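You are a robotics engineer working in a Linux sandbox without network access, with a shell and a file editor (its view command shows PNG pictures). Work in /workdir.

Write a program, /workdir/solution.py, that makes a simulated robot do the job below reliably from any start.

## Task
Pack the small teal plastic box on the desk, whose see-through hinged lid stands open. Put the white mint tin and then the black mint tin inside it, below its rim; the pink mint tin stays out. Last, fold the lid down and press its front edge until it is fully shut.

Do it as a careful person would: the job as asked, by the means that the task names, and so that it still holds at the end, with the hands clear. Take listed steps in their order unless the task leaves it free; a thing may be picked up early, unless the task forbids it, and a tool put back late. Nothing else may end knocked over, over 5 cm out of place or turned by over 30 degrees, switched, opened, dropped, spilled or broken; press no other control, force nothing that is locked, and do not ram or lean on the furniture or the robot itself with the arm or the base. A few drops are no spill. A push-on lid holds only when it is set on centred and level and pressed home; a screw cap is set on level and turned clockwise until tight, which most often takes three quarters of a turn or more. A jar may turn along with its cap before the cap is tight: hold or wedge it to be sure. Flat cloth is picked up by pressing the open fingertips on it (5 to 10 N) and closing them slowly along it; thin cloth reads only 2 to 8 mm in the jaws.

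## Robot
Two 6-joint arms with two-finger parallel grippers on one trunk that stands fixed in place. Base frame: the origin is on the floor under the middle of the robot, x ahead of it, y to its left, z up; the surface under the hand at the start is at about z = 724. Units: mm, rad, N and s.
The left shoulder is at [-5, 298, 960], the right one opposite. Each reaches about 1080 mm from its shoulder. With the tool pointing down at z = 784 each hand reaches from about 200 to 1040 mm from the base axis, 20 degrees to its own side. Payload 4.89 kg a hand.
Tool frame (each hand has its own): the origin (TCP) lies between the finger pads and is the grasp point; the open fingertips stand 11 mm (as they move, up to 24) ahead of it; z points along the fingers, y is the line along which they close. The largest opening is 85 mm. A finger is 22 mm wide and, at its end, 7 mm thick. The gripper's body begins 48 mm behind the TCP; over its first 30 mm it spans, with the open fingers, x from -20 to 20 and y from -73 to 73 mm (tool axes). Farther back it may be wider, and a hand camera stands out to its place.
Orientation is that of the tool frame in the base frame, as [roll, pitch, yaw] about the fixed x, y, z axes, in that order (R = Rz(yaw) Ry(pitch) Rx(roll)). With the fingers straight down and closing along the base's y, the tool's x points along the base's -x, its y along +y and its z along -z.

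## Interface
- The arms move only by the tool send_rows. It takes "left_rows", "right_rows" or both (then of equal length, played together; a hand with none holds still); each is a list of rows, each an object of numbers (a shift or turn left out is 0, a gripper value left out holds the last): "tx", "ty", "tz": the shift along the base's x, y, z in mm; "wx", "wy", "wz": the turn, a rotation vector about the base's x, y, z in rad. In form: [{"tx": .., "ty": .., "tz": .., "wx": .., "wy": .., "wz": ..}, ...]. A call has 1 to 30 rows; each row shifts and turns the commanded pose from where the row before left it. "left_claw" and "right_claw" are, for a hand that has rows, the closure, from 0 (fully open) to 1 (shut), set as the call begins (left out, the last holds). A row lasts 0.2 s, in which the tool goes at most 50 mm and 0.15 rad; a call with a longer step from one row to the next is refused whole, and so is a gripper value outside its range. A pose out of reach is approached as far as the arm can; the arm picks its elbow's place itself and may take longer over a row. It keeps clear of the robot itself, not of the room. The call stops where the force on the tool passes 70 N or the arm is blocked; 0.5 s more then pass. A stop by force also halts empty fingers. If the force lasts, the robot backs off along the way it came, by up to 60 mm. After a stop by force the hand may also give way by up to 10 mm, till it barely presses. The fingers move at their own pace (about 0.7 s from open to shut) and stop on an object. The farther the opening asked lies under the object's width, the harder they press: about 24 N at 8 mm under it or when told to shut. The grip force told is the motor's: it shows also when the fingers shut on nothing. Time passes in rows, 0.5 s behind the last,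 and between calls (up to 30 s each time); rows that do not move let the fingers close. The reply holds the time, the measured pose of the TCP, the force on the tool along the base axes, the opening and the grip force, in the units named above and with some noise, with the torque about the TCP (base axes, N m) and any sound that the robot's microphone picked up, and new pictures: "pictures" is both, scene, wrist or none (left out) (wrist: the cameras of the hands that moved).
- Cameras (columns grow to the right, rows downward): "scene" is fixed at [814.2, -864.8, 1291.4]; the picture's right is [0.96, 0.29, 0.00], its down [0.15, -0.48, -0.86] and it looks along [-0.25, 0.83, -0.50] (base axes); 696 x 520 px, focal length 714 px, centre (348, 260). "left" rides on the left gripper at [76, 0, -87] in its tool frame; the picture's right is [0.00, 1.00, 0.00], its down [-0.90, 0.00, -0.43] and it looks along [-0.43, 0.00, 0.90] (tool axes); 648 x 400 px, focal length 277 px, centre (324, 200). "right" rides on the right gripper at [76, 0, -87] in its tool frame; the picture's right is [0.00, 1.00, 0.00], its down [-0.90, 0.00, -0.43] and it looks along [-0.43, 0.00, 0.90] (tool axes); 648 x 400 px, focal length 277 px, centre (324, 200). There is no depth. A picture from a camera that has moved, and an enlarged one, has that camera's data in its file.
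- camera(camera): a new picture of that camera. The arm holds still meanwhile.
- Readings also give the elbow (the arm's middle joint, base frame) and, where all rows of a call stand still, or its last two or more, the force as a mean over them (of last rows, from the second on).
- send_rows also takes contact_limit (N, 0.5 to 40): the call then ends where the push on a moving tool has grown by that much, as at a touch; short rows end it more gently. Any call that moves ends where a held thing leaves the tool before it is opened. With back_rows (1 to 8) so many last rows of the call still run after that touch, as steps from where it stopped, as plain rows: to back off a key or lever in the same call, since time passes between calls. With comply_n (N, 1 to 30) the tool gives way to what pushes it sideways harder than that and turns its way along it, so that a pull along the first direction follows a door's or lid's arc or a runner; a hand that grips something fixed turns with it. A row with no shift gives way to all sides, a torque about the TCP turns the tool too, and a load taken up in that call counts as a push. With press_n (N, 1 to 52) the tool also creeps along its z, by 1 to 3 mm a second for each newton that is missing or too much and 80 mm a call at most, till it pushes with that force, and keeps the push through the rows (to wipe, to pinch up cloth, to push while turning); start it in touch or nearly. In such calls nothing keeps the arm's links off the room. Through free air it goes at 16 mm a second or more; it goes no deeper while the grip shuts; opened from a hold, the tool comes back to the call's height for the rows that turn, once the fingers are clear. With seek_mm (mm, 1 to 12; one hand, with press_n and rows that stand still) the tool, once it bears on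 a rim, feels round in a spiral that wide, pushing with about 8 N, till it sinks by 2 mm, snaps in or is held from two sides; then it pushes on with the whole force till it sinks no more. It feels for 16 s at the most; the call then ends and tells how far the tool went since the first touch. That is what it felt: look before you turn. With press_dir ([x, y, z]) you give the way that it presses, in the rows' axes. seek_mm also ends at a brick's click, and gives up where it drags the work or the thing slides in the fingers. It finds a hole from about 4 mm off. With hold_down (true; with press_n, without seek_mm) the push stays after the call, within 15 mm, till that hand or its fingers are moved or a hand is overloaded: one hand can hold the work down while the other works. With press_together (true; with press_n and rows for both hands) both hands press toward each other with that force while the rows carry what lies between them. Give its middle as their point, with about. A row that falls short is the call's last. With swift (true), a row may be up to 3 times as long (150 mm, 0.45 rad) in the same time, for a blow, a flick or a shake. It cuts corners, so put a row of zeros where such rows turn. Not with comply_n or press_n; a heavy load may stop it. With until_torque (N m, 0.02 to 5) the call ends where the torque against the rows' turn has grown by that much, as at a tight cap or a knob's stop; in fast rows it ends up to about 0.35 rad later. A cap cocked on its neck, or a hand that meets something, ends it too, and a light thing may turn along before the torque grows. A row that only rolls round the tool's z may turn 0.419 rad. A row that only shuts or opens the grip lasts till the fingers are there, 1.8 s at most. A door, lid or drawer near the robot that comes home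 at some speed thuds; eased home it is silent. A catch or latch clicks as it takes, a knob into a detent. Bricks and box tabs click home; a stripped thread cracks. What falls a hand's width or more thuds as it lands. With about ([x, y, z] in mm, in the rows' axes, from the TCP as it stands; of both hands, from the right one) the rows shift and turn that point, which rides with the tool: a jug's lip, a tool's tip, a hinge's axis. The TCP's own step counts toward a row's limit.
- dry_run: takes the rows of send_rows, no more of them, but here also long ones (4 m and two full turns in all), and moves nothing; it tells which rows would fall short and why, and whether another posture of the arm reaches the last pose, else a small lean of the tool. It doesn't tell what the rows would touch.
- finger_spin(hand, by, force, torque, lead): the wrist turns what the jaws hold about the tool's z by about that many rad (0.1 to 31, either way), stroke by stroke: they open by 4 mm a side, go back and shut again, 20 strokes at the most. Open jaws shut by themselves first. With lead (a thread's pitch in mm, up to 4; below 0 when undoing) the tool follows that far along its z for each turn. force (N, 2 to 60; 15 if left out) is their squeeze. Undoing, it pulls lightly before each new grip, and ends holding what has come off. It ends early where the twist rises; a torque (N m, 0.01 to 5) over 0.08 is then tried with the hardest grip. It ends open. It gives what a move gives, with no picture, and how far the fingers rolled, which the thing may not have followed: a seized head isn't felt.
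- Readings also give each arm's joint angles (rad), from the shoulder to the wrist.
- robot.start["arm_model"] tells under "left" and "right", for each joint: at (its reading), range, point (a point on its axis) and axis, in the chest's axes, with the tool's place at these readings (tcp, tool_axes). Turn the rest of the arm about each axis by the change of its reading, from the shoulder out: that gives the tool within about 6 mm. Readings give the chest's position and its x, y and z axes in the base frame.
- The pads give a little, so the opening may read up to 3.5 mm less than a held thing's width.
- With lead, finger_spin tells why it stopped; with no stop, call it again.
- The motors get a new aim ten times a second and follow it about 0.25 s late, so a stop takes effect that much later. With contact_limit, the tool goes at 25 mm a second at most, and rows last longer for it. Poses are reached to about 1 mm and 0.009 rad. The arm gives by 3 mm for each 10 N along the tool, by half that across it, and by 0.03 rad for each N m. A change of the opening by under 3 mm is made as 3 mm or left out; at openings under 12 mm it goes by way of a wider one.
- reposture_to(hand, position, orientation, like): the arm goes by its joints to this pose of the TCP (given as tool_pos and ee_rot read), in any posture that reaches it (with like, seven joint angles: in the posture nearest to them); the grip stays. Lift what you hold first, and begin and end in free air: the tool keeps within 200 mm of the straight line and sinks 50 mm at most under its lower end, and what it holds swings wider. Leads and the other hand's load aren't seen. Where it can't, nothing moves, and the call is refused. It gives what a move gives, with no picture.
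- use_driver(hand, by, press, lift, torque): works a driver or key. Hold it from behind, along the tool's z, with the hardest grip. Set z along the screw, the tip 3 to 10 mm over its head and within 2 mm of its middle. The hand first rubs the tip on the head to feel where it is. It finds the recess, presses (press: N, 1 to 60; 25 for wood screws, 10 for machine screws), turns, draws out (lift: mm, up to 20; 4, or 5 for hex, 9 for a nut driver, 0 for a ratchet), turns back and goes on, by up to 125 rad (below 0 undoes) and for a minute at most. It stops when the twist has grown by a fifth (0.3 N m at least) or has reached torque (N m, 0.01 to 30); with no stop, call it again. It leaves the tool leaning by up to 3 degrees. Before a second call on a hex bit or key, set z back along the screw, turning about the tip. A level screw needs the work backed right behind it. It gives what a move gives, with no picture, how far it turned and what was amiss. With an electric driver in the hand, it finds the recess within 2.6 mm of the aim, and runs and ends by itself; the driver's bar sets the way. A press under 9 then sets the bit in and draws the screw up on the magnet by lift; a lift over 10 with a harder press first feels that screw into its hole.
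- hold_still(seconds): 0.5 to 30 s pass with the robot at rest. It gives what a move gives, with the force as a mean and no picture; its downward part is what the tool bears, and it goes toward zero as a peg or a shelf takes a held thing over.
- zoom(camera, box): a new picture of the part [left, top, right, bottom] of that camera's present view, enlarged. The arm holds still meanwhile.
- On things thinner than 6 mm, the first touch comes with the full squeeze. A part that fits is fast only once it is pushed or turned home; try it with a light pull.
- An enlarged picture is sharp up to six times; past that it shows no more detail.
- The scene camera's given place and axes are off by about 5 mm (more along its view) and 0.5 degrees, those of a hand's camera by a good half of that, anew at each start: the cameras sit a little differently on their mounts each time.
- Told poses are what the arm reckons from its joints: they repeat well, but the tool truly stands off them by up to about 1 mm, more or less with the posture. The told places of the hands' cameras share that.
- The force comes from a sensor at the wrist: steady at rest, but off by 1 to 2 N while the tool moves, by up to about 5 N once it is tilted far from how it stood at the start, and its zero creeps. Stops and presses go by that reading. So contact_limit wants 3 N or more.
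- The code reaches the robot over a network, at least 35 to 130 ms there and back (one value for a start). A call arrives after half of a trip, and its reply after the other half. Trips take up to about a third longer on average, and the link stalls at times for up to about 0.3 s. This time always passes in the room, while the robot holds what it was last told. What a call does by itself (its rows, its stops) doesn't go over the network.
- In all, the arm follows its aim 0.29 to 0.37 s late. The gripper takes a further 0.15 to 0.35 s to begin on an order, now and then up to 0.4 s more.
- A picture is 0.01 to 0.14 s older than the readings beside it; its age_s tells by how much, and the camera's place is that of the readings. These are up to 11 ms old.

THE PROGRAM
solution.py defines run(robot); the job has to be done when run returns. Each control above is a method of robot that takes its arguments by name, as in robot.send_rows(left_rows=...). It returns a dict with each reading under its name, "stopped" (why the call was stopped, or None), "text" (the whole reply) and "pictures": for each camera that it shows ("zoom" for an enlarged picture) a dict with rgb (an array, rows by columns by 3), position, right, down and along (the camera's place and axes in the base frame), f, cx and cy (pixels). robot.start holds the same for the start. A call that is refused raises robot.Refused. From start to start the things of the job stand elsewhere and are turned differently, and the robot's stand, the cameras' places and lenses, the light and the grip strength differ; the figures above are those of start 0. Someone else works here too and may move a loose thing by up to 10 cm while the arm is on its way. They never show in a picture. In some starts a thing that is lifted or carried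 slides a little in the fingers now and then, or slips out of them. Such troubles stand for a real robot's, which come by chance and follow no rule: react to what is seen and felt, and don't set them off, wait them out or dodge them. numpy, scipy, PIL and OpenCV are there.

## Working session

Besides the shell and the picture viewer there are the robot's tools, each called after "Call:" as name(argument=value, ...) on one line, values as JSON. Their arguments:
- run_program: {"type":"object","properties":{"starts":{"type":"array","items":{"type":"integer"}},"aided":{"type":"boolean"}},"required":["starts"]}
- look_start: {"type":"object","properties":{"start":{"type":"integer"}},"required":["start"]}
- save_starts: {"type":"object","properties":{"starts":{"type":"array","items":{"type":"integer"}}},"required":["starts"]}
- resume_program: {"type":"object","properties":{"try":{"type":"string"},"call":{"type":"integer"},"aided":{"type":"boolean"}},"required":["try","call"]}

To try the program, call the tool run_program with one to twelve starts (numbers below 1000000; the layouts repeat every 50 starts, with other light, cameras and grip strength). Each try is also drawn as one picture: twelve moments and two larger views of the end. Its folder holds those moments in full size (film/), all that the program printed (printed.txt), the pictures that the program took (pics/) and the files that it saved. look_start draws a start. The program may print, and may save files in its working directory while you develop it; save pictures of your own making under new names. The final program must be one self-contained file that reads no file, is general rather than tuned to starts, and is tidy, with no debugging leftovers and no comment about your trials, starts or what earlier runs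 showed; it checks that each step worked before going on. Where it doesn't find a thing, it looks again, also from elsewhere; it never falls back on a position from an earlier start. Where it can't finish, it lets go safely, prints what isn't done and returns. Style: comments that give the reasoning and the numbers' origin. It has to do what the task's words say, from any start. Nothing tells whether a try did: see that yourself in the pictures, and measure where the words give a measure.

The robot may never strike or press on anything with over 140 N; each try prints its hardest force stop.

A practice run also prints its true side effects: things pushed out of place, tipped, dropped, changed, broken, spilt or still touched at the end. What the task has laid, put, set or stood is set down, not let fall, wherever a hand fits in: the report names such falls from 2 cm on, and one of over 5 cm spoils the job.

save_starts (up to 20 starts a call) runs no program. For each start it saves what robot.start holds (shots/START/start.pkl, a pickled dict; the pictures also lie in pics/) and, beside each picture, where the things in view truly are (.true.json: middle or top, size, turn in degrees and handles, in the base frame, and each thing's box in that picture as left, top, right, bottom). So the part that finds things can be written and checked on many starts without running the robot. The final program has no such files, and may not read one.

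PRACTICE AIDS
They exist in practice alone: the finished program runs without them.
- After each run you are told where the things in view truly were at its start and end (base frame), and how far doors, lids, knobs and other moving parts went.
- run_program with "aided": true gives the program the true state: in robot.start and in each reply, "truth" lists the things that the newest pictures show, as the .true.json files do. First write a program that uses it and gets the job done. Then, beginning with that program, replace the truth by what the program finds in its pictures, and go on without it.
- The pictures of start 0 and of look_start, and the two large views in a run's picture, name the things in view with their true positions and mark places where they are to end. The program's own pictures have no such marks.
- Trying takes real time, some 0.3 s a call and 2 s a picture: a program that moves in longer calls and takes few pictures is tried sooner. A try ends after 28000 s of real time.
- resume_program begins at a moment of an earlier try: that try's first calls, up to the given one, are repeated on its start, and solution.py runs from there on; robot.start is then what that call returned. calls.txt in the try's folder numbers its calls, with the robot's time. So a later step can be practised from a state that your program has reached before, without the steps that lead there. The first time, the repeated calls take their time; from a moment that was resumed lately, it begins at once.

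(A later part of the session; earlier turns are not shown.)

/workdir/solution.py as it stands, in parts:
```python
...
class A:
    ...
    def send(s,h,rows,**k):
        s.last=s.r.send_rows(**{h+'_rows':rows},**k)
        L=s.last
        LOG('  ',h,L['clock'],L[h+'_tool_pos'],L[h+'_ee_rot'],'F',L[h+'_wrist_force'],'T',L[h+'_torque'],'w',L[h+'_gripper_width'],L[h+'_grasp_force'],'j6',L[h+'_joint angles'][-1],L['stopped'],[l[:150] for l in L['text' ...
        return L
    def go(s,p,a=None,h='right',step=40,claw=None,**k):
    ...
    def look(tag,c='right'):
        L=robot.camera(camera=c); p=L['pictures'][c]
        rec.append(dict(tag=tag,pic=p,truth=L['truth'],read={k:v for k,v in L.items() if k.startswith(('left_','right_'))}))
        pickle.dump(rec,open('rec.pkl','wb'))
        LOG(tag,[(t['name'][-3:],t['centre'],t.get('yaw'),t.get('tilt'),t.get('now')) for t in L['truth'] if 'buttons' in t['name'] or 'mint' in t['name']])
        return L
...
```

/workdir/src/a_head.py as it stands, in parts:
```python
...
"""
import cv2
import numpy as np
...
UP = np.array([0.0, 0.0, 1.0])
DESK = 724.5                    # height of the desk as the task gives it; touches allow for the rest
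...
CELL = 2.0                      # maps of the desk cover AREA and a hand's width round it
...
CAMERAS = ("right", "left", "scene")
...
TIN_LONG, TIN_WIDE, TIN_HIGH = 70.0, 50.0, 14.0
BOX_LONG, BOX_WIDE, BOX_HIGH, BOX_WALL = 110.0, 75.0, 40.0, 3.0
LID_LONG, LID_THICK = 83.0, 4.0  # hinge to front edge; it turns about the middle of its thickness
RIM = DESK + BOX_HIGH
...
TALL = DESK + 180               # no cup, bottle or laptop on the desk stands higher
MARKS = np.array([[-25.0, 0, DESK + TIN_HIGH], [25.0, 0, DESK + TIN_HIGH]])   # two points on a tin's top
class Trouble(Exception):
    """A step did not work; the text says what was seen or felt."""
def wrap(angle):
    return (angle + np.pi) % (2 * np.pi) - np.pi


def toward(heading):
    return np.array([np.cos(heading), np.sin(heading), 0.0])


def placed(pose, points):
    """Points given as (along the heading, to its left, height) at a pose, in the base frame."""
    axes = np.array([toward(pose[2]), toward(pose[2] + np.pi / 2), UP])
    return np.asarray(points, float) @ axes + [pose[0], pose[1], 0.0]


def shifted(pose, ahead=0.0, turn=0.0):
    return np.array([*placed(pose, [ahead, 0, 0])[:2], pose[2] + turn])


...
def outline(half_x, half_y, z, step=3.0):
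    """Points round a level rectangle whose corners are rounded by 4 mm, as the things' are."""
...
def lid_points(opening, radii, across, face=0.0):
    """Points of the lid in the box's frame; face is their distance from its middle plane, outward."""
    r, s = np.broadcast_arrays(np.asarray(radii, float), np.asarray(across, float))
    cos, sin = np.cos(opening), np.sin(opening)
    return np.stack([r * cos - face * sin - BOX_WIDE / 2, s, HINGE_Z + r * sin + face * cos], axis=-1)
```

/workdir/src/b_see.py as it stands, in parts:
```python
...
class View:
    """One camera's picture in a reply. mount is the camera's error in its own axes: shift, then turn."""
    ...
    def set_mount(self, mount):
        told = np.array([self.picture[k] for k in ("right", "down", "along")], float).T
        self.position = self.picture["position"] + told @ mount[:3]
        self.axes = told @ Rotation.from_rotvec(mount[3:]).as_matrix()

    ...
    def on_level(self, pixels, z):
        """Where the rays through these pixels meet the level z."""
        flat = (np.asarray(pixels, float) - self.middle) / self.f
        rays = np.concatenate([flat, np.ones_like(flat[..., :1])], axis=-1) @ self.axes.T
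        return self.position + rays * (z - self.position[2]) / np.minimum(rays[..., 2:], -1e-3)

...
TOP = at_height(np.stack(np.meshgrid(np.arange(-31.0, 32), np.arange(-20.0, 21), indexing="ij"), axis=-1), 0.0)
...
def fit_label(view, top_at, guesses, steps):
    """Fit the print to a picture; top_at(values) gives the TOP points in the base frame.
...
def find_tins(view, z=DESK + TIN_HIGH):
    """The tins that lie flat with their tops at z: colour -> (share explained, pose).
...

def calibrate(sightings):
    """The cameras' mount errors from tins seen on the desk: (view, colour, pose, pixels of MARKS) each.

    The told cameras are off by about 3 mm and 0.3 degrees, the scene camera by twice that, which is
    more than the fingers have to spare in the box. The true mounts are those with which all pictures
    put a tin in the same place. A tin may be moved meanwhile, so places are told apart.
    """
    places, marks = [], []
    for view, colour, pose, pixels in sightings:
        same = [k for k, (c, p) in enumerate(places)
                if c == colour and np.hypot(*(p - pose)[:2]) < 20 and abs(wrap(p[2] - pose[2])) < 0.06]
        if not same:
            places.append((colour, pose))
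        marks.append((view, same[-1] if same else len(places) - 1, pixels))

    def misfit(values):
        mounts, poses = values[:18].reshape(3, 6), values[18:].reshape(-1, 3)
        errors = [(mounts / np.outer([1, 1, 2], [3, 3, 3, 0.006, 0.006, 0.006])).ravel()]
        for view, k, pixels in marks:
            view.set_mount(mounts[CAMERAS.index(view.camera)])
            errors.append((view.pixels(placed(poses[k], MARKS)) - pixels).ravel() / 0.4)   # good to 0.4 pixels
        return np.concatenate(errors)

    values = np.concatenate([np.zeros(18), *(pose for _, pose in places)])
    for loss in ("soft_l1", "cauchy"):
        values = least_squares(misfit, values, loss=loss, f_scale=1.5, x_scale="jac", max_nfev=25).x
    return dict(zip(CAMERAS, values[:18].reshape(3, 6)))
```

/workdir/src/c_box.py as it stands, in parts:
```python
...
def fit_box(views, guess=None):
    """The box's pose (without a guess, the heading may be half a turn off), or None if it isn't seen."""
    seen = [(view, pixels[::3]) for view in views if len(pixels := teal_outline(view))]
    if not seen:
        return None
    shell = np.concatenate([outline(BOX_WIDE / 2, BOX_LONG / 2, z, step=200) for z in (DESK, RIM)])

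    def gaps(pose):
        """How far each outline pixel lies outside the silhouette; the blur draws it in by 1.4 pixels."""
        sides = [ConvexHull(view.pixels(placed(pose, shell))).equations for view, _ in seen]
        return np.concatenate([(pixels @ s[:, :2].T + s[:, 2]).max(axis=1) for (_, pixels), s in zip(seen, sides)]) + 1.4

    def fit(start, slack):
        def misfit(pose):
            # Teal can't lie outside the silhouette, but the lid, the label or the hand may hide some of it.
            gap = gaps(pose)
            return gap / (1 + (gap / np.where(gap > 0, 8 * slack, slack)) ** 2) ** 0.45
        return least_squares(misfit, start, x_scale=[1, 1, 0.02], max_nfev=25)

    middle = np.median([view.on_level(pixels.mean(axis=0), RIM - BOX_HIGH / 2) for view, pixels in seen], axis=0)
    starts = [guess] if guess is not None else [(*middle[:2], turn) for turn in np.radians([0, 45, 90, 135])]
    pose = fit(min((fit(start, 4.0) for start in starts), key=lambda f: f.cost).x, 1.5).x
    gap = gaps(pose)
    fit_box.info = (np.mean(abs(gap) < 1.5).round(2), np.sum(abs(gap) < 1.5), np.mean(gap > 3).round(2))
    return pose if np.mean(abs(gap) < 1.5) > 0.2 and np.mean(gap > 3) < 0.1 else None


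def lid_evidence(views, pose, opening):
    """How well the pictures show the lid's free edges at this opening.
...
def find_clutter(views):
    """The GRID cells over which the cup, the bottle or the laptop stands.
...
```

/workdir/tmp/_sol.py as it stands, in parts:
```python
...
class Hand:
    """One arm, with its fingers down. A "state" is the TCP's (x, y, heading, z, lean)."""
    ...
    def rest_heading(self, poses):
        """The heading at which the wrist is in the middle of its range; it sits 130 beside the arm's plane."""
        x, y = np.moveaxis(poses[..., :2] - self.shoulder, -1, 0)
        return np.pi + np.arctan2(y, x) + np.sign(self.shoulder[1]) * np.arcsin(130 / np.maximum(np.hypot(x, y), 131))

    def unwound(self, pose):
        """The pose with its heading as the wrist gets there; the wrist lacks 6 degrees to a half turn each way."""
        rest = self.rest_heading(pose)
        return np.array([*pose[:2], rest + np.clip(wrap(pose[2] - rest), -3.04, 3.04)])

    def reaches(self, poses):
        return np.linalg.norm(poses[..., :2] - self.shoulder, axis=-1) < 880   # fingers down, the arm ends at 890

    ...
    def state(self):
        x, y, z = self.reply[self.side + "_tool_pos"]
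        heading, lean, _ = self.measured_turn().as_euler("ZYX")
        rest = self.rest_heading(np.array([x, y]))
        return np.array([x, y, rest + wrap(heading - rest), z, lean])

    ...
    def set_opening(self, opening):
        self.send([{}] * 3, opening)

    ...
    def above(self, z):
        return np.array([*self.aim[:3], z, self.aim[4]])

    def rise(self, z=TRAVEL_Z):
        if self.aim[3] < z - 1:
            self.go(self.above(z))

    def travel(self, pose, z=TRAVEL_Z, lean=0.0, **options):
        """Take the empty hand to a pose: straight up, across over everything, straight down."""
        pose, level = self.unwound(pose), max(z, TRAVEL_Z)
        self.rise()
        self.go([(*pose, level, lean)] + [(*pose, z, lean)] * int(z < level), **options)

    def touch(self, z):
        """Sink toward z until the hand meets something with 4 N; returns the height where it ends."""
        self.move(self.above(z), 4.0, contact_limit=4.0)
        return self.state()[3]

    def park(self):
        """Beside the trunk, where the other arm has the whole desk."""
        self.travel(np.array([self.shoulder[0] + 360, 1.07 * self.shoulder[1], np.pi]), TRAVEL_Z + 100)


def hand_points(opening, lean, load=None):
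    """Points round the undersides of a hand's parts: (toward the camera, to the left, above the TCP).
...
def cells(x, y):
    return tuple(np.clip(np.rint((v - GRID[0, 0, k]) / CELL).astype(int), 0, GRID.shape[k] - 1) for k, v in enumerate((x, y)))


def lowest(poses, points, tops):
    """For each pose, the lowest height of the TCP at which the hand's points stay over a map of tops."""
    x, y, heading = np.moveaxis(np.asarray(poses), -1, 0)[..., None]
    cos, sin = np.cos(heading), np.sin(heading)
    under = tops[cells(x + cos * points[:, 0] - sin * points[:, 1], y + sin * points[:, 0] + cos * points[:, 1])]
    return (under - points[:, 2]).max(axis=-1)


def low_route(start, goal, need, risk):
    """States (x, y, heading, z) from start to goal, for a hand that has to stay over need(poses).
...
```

```bash
cd /workdir && python3 - <<'E'
p='/workdir/src/b_see.py'; s=open(p).read()
a=s.index('def calibrate(')
s=s[:a]+'''def marked_pose(view, pixels):
    """The pose of a tin on the desk whose MARKS a picture shows at these pixels."""
    foot, head = view.on_level(pixels, DESK + TIN_HIGH)
    return np.array([*(foot + head)[:2] / 2, np.arctan2(*(head - foot)[1::-1])])


def calibrate(sightings):
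    """The cameras' mount errors, from tins seen on the desk: (view, colour, pixels of MARKS) each.

    The told cameras are off by about 3 mm and 0.3 degrees, the scene camera by twice that, which is
    more than the fingers have to spare in the box. The true mounts are those with which all pictures
    put a tin in the same place. A tin may be moved meanwhile, so places are told apart.
    """
    places, marks = [], []
    for view, colour, pixels in sightings:
        pose = marked_pose(view, pixels)
        same = [k for k, (c, p) in enumerate(places)
                if c == colour and np.hypot(*(p - pose)[:2]) < 20 and abs(wrap(p[2] - pose[2])) < 0.06]
        if not same:
            places.append((colour, pose))
        marks.append((view, same[-1] if same else len(places) - 1, pixels))

    def misfit(values):
        mounts, poses = values[:18].reshape(3, 6), values[18:].reshape(-1, 3)
        errors = [(mounts / np.outer([1, 1, 2], [3, 3, 3, 0.006, 0.006, 0.006])).ravel()]
        for view, k, pixels in marks:
            view.set_mount(mounts[CAMERAS.index(view.camera)])
            errors.append((view.pixels(placed(poses[k], MARKS)) - pixels).ravel() / 0.4)   # good to 0.4 pixels
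        return np.concatenate(errors)

    values = np.concatenate([np.zeros(18), *(pose for _, pose in places)])
    for loss in ("soft_l1", "cauchy"):
        values = least_squares(misfit, values, loss=loss, f_scale=1.5, x_scale="jac", max_nfev=25).x
    return dict(zip(CAMERAS, values[:18].reshape(3, 6)))


'''
open(p,'w').write(s)
p='/workdir/src/c_box.py'; s=open(p).read()
s=s.replace('''    starts = [guess] if guess is not None else [(*middle[:2], turn) for turn in np.radians([0, 45, 90, 135])]
    pose = fit(min((fit(start, 4.0) for start in starts), key=lambda f: f.cost).x, 1.5).x
''','''    starts = [(*middle[:2], turn) for turn in np.radians([0, 45, 90, 135])] + ([] if guess is None else [guess])
    pose = fit(min((fit(start, 4.0) for start in starts), key=lambda f: f.cost).x, 1.5).x
    if guess is not None:
        pose[2] = guess[2] + wrap(2 * (pose[2] - guess[2])) / 2
''')
open(p,'w').write(s)
E
cat > src/e_job.py <<'E'
# ---------------------------------------------------------------- the job

# Hand poses from which the pictures cover the desk, every part of it from several sides.
OUTLOOKS = np.array([(720, -330, np.pi / 2), (680, -330, np.pi), (720, -230, -np.pi / 2),
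                     (720, 40, -np.pi / 2), (680, 80, np.pi), (720, -20, np.pi / 2)])
FORWARD = 4.0                   # the tins go this far in front of the box's middle, away from the lid


class Grip(NamedTuple):
    """A way to take a tin: the hand's heading from the tin's, how far off its middle, how wide open."""
    hand: Hand
    turn: float
    ahead: float
    spare: float
    lean: float

    def half_size(self):
        """Of the tin, toward the camera and between the fingers."""
        return np.array([TIN_WIDE, TIN_LONG] if abs(np.sin(self.turn)) > 0.5 else [TIN_LONG, TIN_WIDE]) / 2

    def width(self):
        return 2 * self.half_size()[1]

    def hand_at(self, tins):
        heading = tins[..., 2] + self.turn
        return np.stack([tins[..., 0] + self.ahead * np.cos(heading), tins[..., 1] + self.ahead * np.sin(heading), heading], axis=-1)

    def possible(self, tins, tops):
        """Whether the open hand gets down round tins at these poses, within its reach and its wrist's range."""
        poses = self.hand_at(tins)
        return (self.hand.reaches(poses) & (abs(wrap(poses[..., 2] - self.hand.rest_heading(poses))) < 3.0)
                & (lowest(poses, hand_points(self.width() + self.spare, self.lean), tops) < DESK + HANG))


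class Job:
    def __init__(self, robot):
        self.robot = robot
        self.right, self.left = Hand(robot, "right"), Hand(robot, "left")
        self.mounts = dict.fromkeys(CAMERAS, np.zeros(6))
        self.sightings = []
        self.tins = {}          # colour -> pose, of those that lie on the desk
        self.packed = []
        self.box = self.lid = self.clutter = self.ground = None
        self.blocked = []       # hand poses at which the hand met something unseen

    # ---- knowing where things are

    def picture(self, hand):
        return View(self.robot.camera(camera=hand.side), hand.side, self.mounts[hand.side])

    def over_box(self, pose):
        """Whether a tin's middle lies within the box's walls."""
        if self.box is None:
            return False
        x, y = placed((0, 0, -self.box[2]), [*(pose - self.box)[:2], 0])[:2]
        return abs(x) < BOX_WIDE / 2 and abs(y) < BOX_LONG / 2

    def note_tins(self, views):
        """Take in the tins that these pictures show on the desk; returns their colours."""
        found = sorted(((share, view, colour, view.pixels(placed(pose, MARKS))) for view in views
                        for colour, (share, pose) in find_tins(view).items() if not self.over_box(pose)),
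                       key=lambda sighting: sighting[0])
        self.sightings += [sighting[1:] for sighting in found]
        self.mounts = calibrate(self.sightings)
        for view in views:
            view.set_mount(self.mounts[view.camera])
        for _, view, colour, pixels in found:   # the clearest sighting comes last and stays
            self.tins[colour] = marked_pose(view, pixels)
        return {sighting[2] for sighting in found}

    def survey(self):
        """Look over the whole desk, and find the tins, the box, its lid and what stands in the way."""
        first = self.clutter is None
        views = [View(self.robot.start, camera, self.mounts[camera]) for camera in CAMERAS if first]
        self.left.park()
        for pose in OUTLOOKS:
            self.right.travel(pose)
            views.append(self.picture(self.right))
        self.tins = {}
        self.note_tins(views)
        close = views[-len(OUTLOOKS):]
        box = fit_box(close)
        if box is None:
            raise Trouble("the teal box isn't seen")
        self.box, self.lid = max(((shifted(box, turn=turn), opening) for turn in (0, np.pi)
                                  for opening in np.radians(np.arange(80, 111, 2))),
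                                 key=lambda option: lid_evidence(close, *option))
        if first:
            self.clutter = find_clutter(views)
            # The desk is sure to be there between the things that rest on it.
            places = np.array([self.box, *self.tins.values()])
            self.ground = np.column_stack([places.min(axis=0), places.max(axis=0)])[:2].ravel()

    def follow_box(self, view):
        """Bring the box's pose up to date: it is light and may have been pushed or moved."""
        box = fit_box([view], self.box)
        if box is None:
            self.box = None
            raise Trouble("the box isn't seen where it stood")
        self.box = box

    def tops(self, margin, without=None):
        """A map of how high things stand, each widened by margin."""
        tops = np.where(self.clutter, TALL, 0).astype(np.float32)
        lid = lid_points(self.lid, np.arange(0, LID_LONG + 1)[:, None], np.arange(-BOX_LONG / 2, BOX_LONG / 2 + 1))
        walls = [outline(BOX_WIDE / 2 - inset, BOX_LONG / 2 - inset, RIM, step=1) for inset in range(0, 32, 2)]
        things = [placed(self.box, np.concatenate([lid.reshape(-1, 3), *walls]))]
        things += [placed(pose, outline(TIN_LONG / 2, TIN_WIDE / 2, DESK + TIN_HIGH, step=1))
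                   for colour, pose in self.tins.items() if colour != without]
        x, y, z = np.concatenate(things).T
        np.maximum.at(tops, cells(x, y), z)
        return cv2.dilate(tops, cv2.getStructuringElement(cv2.MORPH_ELLIPSE, (2 * round(margin / CELL) + 1,) * 2))

    def lies_in_box(self, colour):
        """Look into the box: does this tin lie in it, on those packed before?"""
        self.right.travel(shifted(self.box, -35))   # the camera is then over the front wall
        view = self.picture(self.right)
        self.follow_box(view)
        self.note_tins([view])
        found = find_tins(view, DESK + BOX_WALL + TIN_HIGH * (len(self.packed) + 1)).get(colour)
        return found is not None and self.over_box(found[1])

    # ---- handling a tin

    def packing_grips(self):
        return [Grip(self.right, turn, 0.0, spare, LEAN) for spare in (13, 7) for turn in (np.pi / 2, -np.pi / 2)]

    def choose(self, grips, colour):
        """Of the grips that keep farthest off other things, the first; None if none is possible."""
        tin = self.tins[colour]
        grips = [grip for grip in grips if not any(np.hypot(*(grip.hand_at(tin) - pose)[:2]) < 15
                                                   and abs(wrap(grip.hand_at(tin)[2] - pose[2])) < 0.3 for pose in self.blocked)]
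        for margin in (14, 8, 4):
            tops = self.tops(margin, colour)
            for grip in grips:
                if grip.possible(tin, tops):
                    return grip
        return None

    def pick(self, colour, grip):
        hand = grip.hand

        def confirm(tolerance):
            """Someone may move the tin while the hand is on its way."""
            before = self.tins.pop(colour)
            if colour not in self.note_tins([self.picture(hand)]):
                raise Trouble(f"the {colour} tin is no longer where it lay")
            if np.linalg.norm([*(self.tins[colour] - before)[:2], 40 * wrap(self.tins[colour][2] - before[2])]) > tolerance:
                raise Trouble(f"the {colour} tin lies elsewhere than thought")

        hand.travel(grip.hand_at(self.tins[colour]), DESK + 100, grip.lean, opening=grip.width() + grip.spare)
        confirm(7.0)
        pose = hand.unwound(grip.hand_at(self.tins[colour]))
        hand.go((*pose, DESK + 80, grip.lean))
        # The deeper the grip, the surer; so the tips feel for the desk. They reach out as they shut,
        # from 12 at an opening of 83 by about 1 for each 4 mm.
        tips = 12 + (83 - hand.width()) / 3.6
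        touched = hand.touch(DESK + tips - 5)
        if touched > DESK + tips + 7:
            self.blocked.append(pose)
            raise Trouble(f"the hand met something on its way down to the {colour} tin")
        hand.go(hand.above(touched + grip.spare / 3.6 + 2))
        confirm(4.0)
        hand.set_opening(grip.width() - 12)   # the full squeeze, and an empty grip reads clearly less
        del self.tins[colour]
        if abs(hand.width() - grip.width()) > 4:
            raise Trouble(f"the grip on the {colour} tin reads {hand.width():.0f} mm")

    def carry(self, grip, goal):
        """Take the held tin to a hand pose, 25 over the desk and 11 over whatever it crosses."""
        hand = grip.hand
        ends = np.array([hand.aim[:3], hand.unwound(goal)])
        points = hand_points(grip.width(), grip.lean, grip.half_size() + [abs(grip.ahead), 0])
        wide, tight = self.tops(12), self.tops(2)

        def need(poses):
            # The hand cuts corners, hence the wide margin; at the ends it is slow and may have less room.
            near = np.linalg.norm((poses[..., None, :] - ends) * [1, 1, 80], axis=-1).min(axis=-1) < 18
            heights = lowest(poses, points, wide)
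            heights[near] = lowest(poses[near], points, tight)
            return np.maximum(heights + 11, DESK + HANG + 25)

        def risk(poses):
            # Nearer to the robot than the things stood, a tin that slips may miss the desk.
            return 1 + np.maximum(self.ground[0] - poses[..., 0], 0) / 8 + 100 * ~hand.reaches(poses)

        route = low_route(*ends, need, risk)
        hand.go(np.column_stack([route, np.full(len(route), grip.lean)]), step=32)
        if hand.width() < grip.width() - 5:
            raise Trouble("the tin slipped out of the fingers")

    def slide_in_grip(self, view, hand):
        """How far the held tin lies toward the camera from the TCP, and how far its lowest edge hangs below."""
        x, y, heading, z, _ = hand.state()

        def top_at(values, turn, points=TOP):
            ahead, down, tilt = values
            held = Rotation.from_euler("ZY", [0, tilt]).apply(placed((0, 0, turn), points).reshape(-1, 3)).reshape(points.shape)
            return placed((x, y, heading), held + [ahead, 0, z - HANG + TIN_HIGH - down])

        guesses = [(ahead, down, 0) for ahead in (0, -5, 5, -10, 10) for down in (0, 5, 10)]
        fits = [fit_label(view, lambda v: top_at(v, turn), guesses, np.array([1, 1, 0.05])) for turn in (np.pi / 2, -np.pi / 2)]
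        (ahead, down, tilt), share, _ = max(fits, key=lambda fit: fit[1])
        self.slide_info = (round(ahead, 1), round(down, 1), round(np.degrees(tilt), 1), round(share, 2))
        return (ahead, HANG + down + TIN_WIDE / 2 * abs(np.sin(tilt))) if share > 0.55 else (0.0, HANG)

    def put_in_box(self, grip):
        hand = grip.hand
        floor = DESK + BOX_WALL + TIN_HIGH * len(self.packed)
        goal = shifted(self.box, FORWARD)
        for _ in range(4):
            self.carry(grip, goal)
            view = self.picture(hand)
            self.follow_box(view)
            ahead, hang = self.slide_in_grip(view, hand)
            goal = hand.unwound(shifted(self.box, np.clip(FORWARD, -6 - ahead, 6 - ahead)))   # the tin has 9.5 to spare
            if np.linalg.norm((goal - hand.aim[:3]) * [1, 1, 80]) > 12:
                continue
            over = (*goal, max(hand.aim[3], RIM + hang + 3), grip.lean)
            hand.go(over)
            # The tin can still slide by up to 12 on the way down; the rim would stop it at least 23 too high.
            if hand.touch(floor + HANG - 5) < floor + hang + 13 or hand.width() < grip.width() - 5:
                hand.set_opening(grip.width() + 4)   # the fingers then span 102 of the 104
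                hand.go(hand.above(RIM + 30), step=10)
                return
            hand.go(over, step=10)
        raise Trouble("the tin doesn't go down into the box")

    def put_on_desk(self, grip, tin):
        hand = grip.hand
        self.carry(grip, grip.hand_at(tin))
        if hand.touch(DESK + HANG - 5) > DESK + HANG + 16 and hand.width() > grip.width() - 5:
            raise Trouble("the tin met something above the desk")
        hand.set_opening(grip.width() + grip.spare)
        hand.rise()

    def free_place(self, colour, grip):
        """A pose near by where this grip can set the tin down and the right hand can take it for the box."""
        tins = np.moveaxis(np.mgrid[self.ground[0] + 10:self.ground[1] + 30:20, self.ground[2]:self.ground[3]:20,
                                    0:2 * np.pi - 0.01:np.pi / 6], 0, -1).reshape(-1, 3)
        tops = self.tops(26, colour)
        good = grip.possible(tins, tops) & np.any([g.possible(tins, tops) for g in self.packing_grips()[:2]], axis=0)
        good &= self.right.reaches(tins + [25, 25, 0])
        if not good.any():
            raise Trouble(f"there is no free place to set the {colour} tin down for a new grip")
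        way = tins[good] - self.tins[colour]
        return tins[good][np.argmin(np.hypot(way[:, 0], way[:, 1]) + 40 * abs(wrap(way[:, 2])))]

    def bring(self, colour):
        """Take the tin from the desk into the box or, if it can't be taken for that, to a better place."""
        tin, goal = self.tins[colour], self.right.unwound(self.box)
        grip = self.choose(sorted(self.packing_grips(), key=lambda g: (-g.spare, abs(self.right.unwound(g.hand_at(tin)) - goal)[2])), colour)
        place = None
        if grip is None:
            grip = self.choose([Grip(hand, turn * np.pi / 2, ahead, spare, 0.0) for ahead in (0, -12, 12) for spare in (13, 7)
                                for hand in (self.right, self.left) for turn in range(4)], colour)
            if grip is None:
                raise Trouble(f"no hand can get at the {colour} tin")
            place = self.free_place(colour, grip)
        if grip.hand is self.left:
            self.right.park()
        try:
            self.pick(colour, grip)
            if place is None:
                self.put_in_box(grip)
            else:
                self.put_on_desk(grip, place)
                self.note_tins([self.picture(grip.hand)])
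        except Trouble:
            self.let_go(grip, tin)
            raise
        finally:
            if grip.hand is self.left:
                self.left.park()

    def let_go(self, grip, origin):
        """After a trouble: set down what is still held, where it came from if possible, and look."""
        hand = grip.hand
        if hand.reply[hand.side + "_grasp_force"] > 5 and hand.width() > grip.width() - 11:
            try:
                if hand.aim[3] > DESK + HANG + 10:
                    self.put_on_desk(grip, origin)
            except Trouble:
                hand.touch(DESK + HANG - 5)
            hand.set_opening(hand.width() + 5)
        hand.rise()
        hand.set_opening(85)
        self.note_tins([self.picture(hand)])

    def pack(self, colour):
        """Each round starts from what is seen, since a tin may have been moved or have slipped."""
        for _ in range(12):
            try:
                if self.box is None:
                    self.survey()
                if colour not in self.tins:
                    if self.lies_in_box(colour):
                        self.packed.append(colour)
                        return
                if colour not in self.tins:
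                    self.survey()
                if colour in self.tins:
                    self.bring(colour)
            except (Trouble, self.robot.Refused) as trouble:
                print(f"Trying again: {trouble}")
        raise Trouble(f"the {colour} tin could not be put into the box")

    # ---- the lid

    def lid_arc(self):
        """States that take the shut fingers from behind the lid to just over its front edge.

        The tips' leading edge goes round the hinge at 72, so it ends over the front wall, where
        pressing can't tip the box. It starts behind the lid's stop at 110 degrees.
        """
        hand, tops = self.right, cv2.dilate(np.where(self.clutter, TALL, 0).astype(np.float32), np.ones((7, 7)))
        edge = placed(self.box, lid_points(np.radians(np.arange(122, 9, -8)), 72, 0, face=LID_THICK / 2))
        for turn in np.radians([0, 30, -30, 60, -60, 90, -90, 135, -135, 180]):
            back = 11 * abs(np.cos(turn)) + 7 * abs(np.sin(turn))   # the shut tips are 22 x 14, 24 below the TCP
            tcp = edge - back * toward(self.box[2]) + 24 * UP
            poses = np.column_stack([tcp[:, :2], np.full(len(tcp), hand.unwound(shifted(self.box, turn=turn))[2])])
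            if (np.all(lowest(poses, hand_points(0, 0.0), tops) < tcp[:, 2] - 14)
                    and np.all(abs(poses[:, 2] - hand.rest_heading(poses)) < 3.0)):
                return np.column_stack([poses, tcp[:, 2], np.zeros(len(tcp))])
        raise Trouble("there is no room for the hand at the lid")

    def shut_lid(self):
        hand = self.right
        shut_z = RIM + LID_THICK + 24   # the TCP with the tips on the shut lid
        arc = self.lid_arc()
        hand.travel(arc[0, :3], opening=0)
        hand.go(arc[0], step=25)
        hand.go(arc[1:], step=12)
        resting = hand.touch(shut_z - 5)
        clicked = "click" in hand.reply["text"]
        if resting > shut_z + 8:   # on its catch alone it stands 3 open
            raise Trouble("the lid rests on something")
        for force in (15, 26, 38, 52):   # no harder than the catch needs
            hand.send([{}] * 6, press_n=force)
            clicked |= "click" in hand.reply["text"]
            if clicked:
                break
        hand.aim = hand.state()
        hand.go(hand.above(shut_z + 14), step=10)
        after = hand.touch(shut_z - 5)
        self.lid_info = (resting, after, clicked, force)
        hand.go(hand.above(shut_z + 14), step=10)
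        if abs(after - shut_z) > 2.5 or not (clicked or after < resting - 1.5):
            raise Trouble("the lid doesn't stay shut")
        hand.rise()


def run(robot):
    job = Job(robot)
    try:
        for colour in ("white", "black"):
            job.pack(colour)
        job.shut_lid()
        print("Done: both tins are in the box and its lid is shut.")
    except (Trouble, robot.Refused) as trouble:
        print(f"Not done: {trouble}. In the box: {', '.join(job.packed) or 'no tin'}. The lid isn't shut.")
        job.right.rise()
    return job
E
sed -i 's/^import cv2$/from typing import NamedTuple\n\nimport cv2/' src/a_head.py
cat > dev_tail.py <<'E'


# ======== development harness (not part of the final program)
import pickle as _pk, traceback as _tb, time as _time
_run = run
_log = open('log.txt', 'w')
def LOG(*a): print(*a, file=_log, flush=True)
class _Proxy:
    def __init__(s, r): s._r = r; s.start = r.start; s.Refused = r.Refused; s.rec = [('start', r.start)]; s.n = 0; s.truth = {}
    def __getattr__(s, name):
        f = getattr(s._r, name)
        def g(**k):
            s.n += 1
            L = f(**k)
            if name == 'camera':
                s.rec.append((s.n, dict(pictures=L['pictures'], truth=L.get('truth'))))
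                LOG(s.n, 'camera', [(t['name'][-3:], t['centre'], t.get('yaw'), t.get('tilt'), t.get('now')) for t in L.get('truth', []) if 'buttons' in t['name'] or 'mint' in t['name']])
            else:
                h = 'right' if 'right_rows' in k else 'left'
                LOG(s.n, h, len(k.get(h + '_rows', [])), {a: round(b, 2) for a, b in k.items() if 'rows' not in a}, 't', L['clock'], L[h + '_tool_pos'], L[h + '_ee_rot'], 'F', L[h + '_wrist_force'], 'w', L[h + '_gripper_width'], L[h + '_grasp_force'], 'j6', L[h + '_joint angles'][-1],
                    [l[:90] for l in L['text'].split('\n') if not l.startswith(('left', 'right_', 'right joints', 'chest', 'clock'))] or '')
            return L
        return g
def _trace(cls, name, show):
    f = getattr(cls, name)
    def g(self, *a, **k):
        try: r = f(self, *a, **k)
        except Trouble as t: LOG('  !!', name, t); raise
        try: LOG('  ==', name, show(self, r, *a))
        except Exception as e: LOG('  ==', name, 'show failed', e)
        return r
    setattr(cls, name, g)
_p = lambda p: None if p is None else [round(float(p[0]), 1), round(float(p[1]), 1), round(float(np.degrees(wrap(p[2]))), 1)]
_trace(Job, 'survey', lambda s, r: ('box', _p(s.box), 'lid', round(np.degrees(s.lid)), fit_box.info, {c: (m[:3].round(1).tolist(), np.degrees(m[3:]).round(2).tolist()) for c, m in s.mounts.items()}))
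_trace(Job, 'note_tins', lambda s, r, v: (r, {c: _p(p) for c, p in s.tins.items()}))
_trace(Job, 'follow_box', lambda s, r, v: (_p(s.box), [float(x) for x in fit_box.info]))
_trace(Job, 'choose', lambda s, r, g, c: (c, r and (r.hand.side, *np.round(r[1:], 2).tolist())))
_trace(Job, 'slide_in_grip', lambda s, r, *a: [float(x) for x in s.slide_info])
_trace(Job, 'lies_in_box', lambda s, r, c: (c, r))
_trace(Job, 'free_place', lambda s, r, *a: _p(r))
_trace(Job, 'shut_lid', lambda s, r: s.lid_info)
_init = Job.__init__
_jobs = []
def _i(self, r): _init(self, r); _jobs.append(self)
Job.__init__ = _i
def run(robot):
    p = _Proxy(robot); t0 = _time.process_time()
    try: _run(p)
    except Exception: _tb.print_exc(); LOG(_tb.format_exc())
    j = _jobs[-1]
    LOG('cpu', _time.process_time() - t0)
    _pk.dump(dict(rec=p.rec, clutter=j.clutter, box=j.box, mounts=j.mounts), open('rec.pkl', 'wb'))
E
cat > build.sh <<'E'
#!/bin/bash
cd /workdir; cat src/*.py > solution.py; [ "$1" = final ] || cat dev_tail.py >> solution.py; python3 -m py_compile solution.py && wc -l solution.py
E
chmod +x build.sh; ./build.sh; python3 -c "import pyflakes" ; python3 -m pyflakes solution.py
```

```text
911 solution.pyTraceback (most recent call last):
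  File "<string>", line 1, in <module>
    import pyflakes
ModuleNotFoundError: No module named 'pyflakes'
python3.13: No module named pyflakes
```

Call:
run_program(starts=[0], aided=true)

```text
start 0: the program ran to its end; ended at 112 s after 55 calls; force stops 0; side effects: none; picture: runs/008_start0/film.png
truly, at the start (base frame, mm): mint tin middle [690.0, -30.0, 732.0], turned -54.0 degrees; buttons box middle [674.0, -328.0, 745.0], turned 14.0 degrees; mint tin middle [784.0, -150.0, 732.0], turned -148.0 degrees; buttons box lid middle [663.0, -284.0, 808.0], turned to 100.0 degrees (shut 0.0, open 110.0); bottle cap middle [760.0, -500.0, 876.0], turned 180.0 degrees; cup lid middle [660.0, 220.0, 894.0], turned 180.0 degrees; drinking bottle middle [760.0, -500.0, 806.0], turned 180.0 degrees; takeaway cup middle [660.0, 220.0, 805.0], turned 180.0 degrees; mint tin middle [820.0, 0.0, 732.0], turned -160.0 degrees; hair clip jaw middle [751.0, -680.0, 732.0], turned to -0.0 degrees (shut 0.0, open 30.0); portable speaker volume dial middle [890.0, -568.0, 796.0], turned to 0.0 degrees (shut 0.0, open 180.0); hair clip middle [750.0, -680.0, 728.0], turned 180.0 degrees; small card box middle [770.0, 250.0, 767.0], turned -150.0 degrees
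truly, at the end (base frame, mm): mint tin middle [674.0, -324.0, 736.0], turned 105.0 degrees; buttons box middle [674.0, -328.0, 745.0], turned 14.0 degrees; mint tin middle [675.0, -332.0, 750.0], turned -76.0 degrees; buttons box lid middle [663.0, -284.0, 808.0], turned to 100.0 degrees (shut 0.0, open 110.0); bottle cap middle [760.0, -500.0, 876.0], turned 180.0 degrees; drinking bottle middle [760.0, -500.0, 806.0], turned 180.0 degrees; computer mouse middle [930.0, -300.0, 746.0], turned -160.0 degrees; mouse mat middle [940.0, -330.0, 726.0], turned -176.0 degrees; cup lid middle [660.0, 220.0, 894.0], turned 180.0 degrees; mint tin middle [820.0, 0.0, 732.0], turned -160.0 degrees; takeaway cup middle [660.0, 220.0, 805.0], turned 180.0 degrees; laptop lid middle [986.0, -40.0, 859.0], turned to -0.0 degrees (shut 0.0, open 115.0); laptop middle [987.0, -40.0, 848.0], turned -90.0 degrees; laptop stand middle [979.0, -40.0, 789.0], turned -90.0 degrees; portable speaker middle [930.0, -565.0, 754.0], turned -175.0 degrees
truly, parts that move: buttons box lid turns from 0 (shut) to 110 (open) degrees: 100 at the start, 100 to 100 on the way, 100 at the end; hair clip jaw turns from 0 (shut) to 30 (open) degrees: -0 at the start, -0 to -0 on the way, -0 at the end; portable speaker volume dial turns from 0 (shut) to 180 (open) degrees: 0 at the start, 0 to 0 on the way, 0 at the end; portable speaker power button slides from 0 (shut) to 2 (open) mm: -0 at the start, -0 to -0 on the way, -0 at the end; laptop lid turns from 0 (shut) to 115 (open) degrees: -0 at the start, -0 to -0 on the way, -0 at the end; desk lamp head turns from 0 (shut) to 60 (open) degrees: 48 at the start, 48 to 48 on the way, 48 at the end; desk lamp power button slides from 0 (shut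) to 2 (open) mm: -0 at the start, -0 to -0 on the way, -0 at the end
Trying again: the hand met something on its way down to the white tin
Traceback (most recent call last):
  File "solution.py", line 907, in run
    try: _run(p)
         ~~~~^^^
  File "solution.py", line 854, in run
    job.shut_lid()
    ~~~~~~~~~~~~^^
  File "solution.py", line 886, in g
    try: r = f(self, *a, **k)
             ~^^^^^^^^^^^^^^^
  File "solution.py", line 826, in shut_lid
    arc = self.lid_arc()
  File "solution.py", line 813, in lid_arc
    edge = placed(self.box, lid_points(np.radians(np.arange(122, 9, -8)), 72, 0, face=LID_THICK / 2))
                            ~~~~~~~~~~^^^^^^^^^^^^^^^^^^^^^^^^^^^^^^^^^^^^^^^^^^^^^^^^^^^^^^^^^^^^^^
  File "solution.py", line 79, in lid_points
    return np.stack([r * cos - face * sin - BOX_WIDE / 2, s, HINGE_Z + r * sin + face * cos], axis=-1)
           ~~~~~~~~^^^^^^^^^^^^^^^^^^^^^^^^^^^^^^^^^^^^^^^^^^^^^^^^^^^^^^^^^^^^^^^^^^^^^^^^^^^^^^^^^^^
ValueError: all input arrays must have the same shape
```

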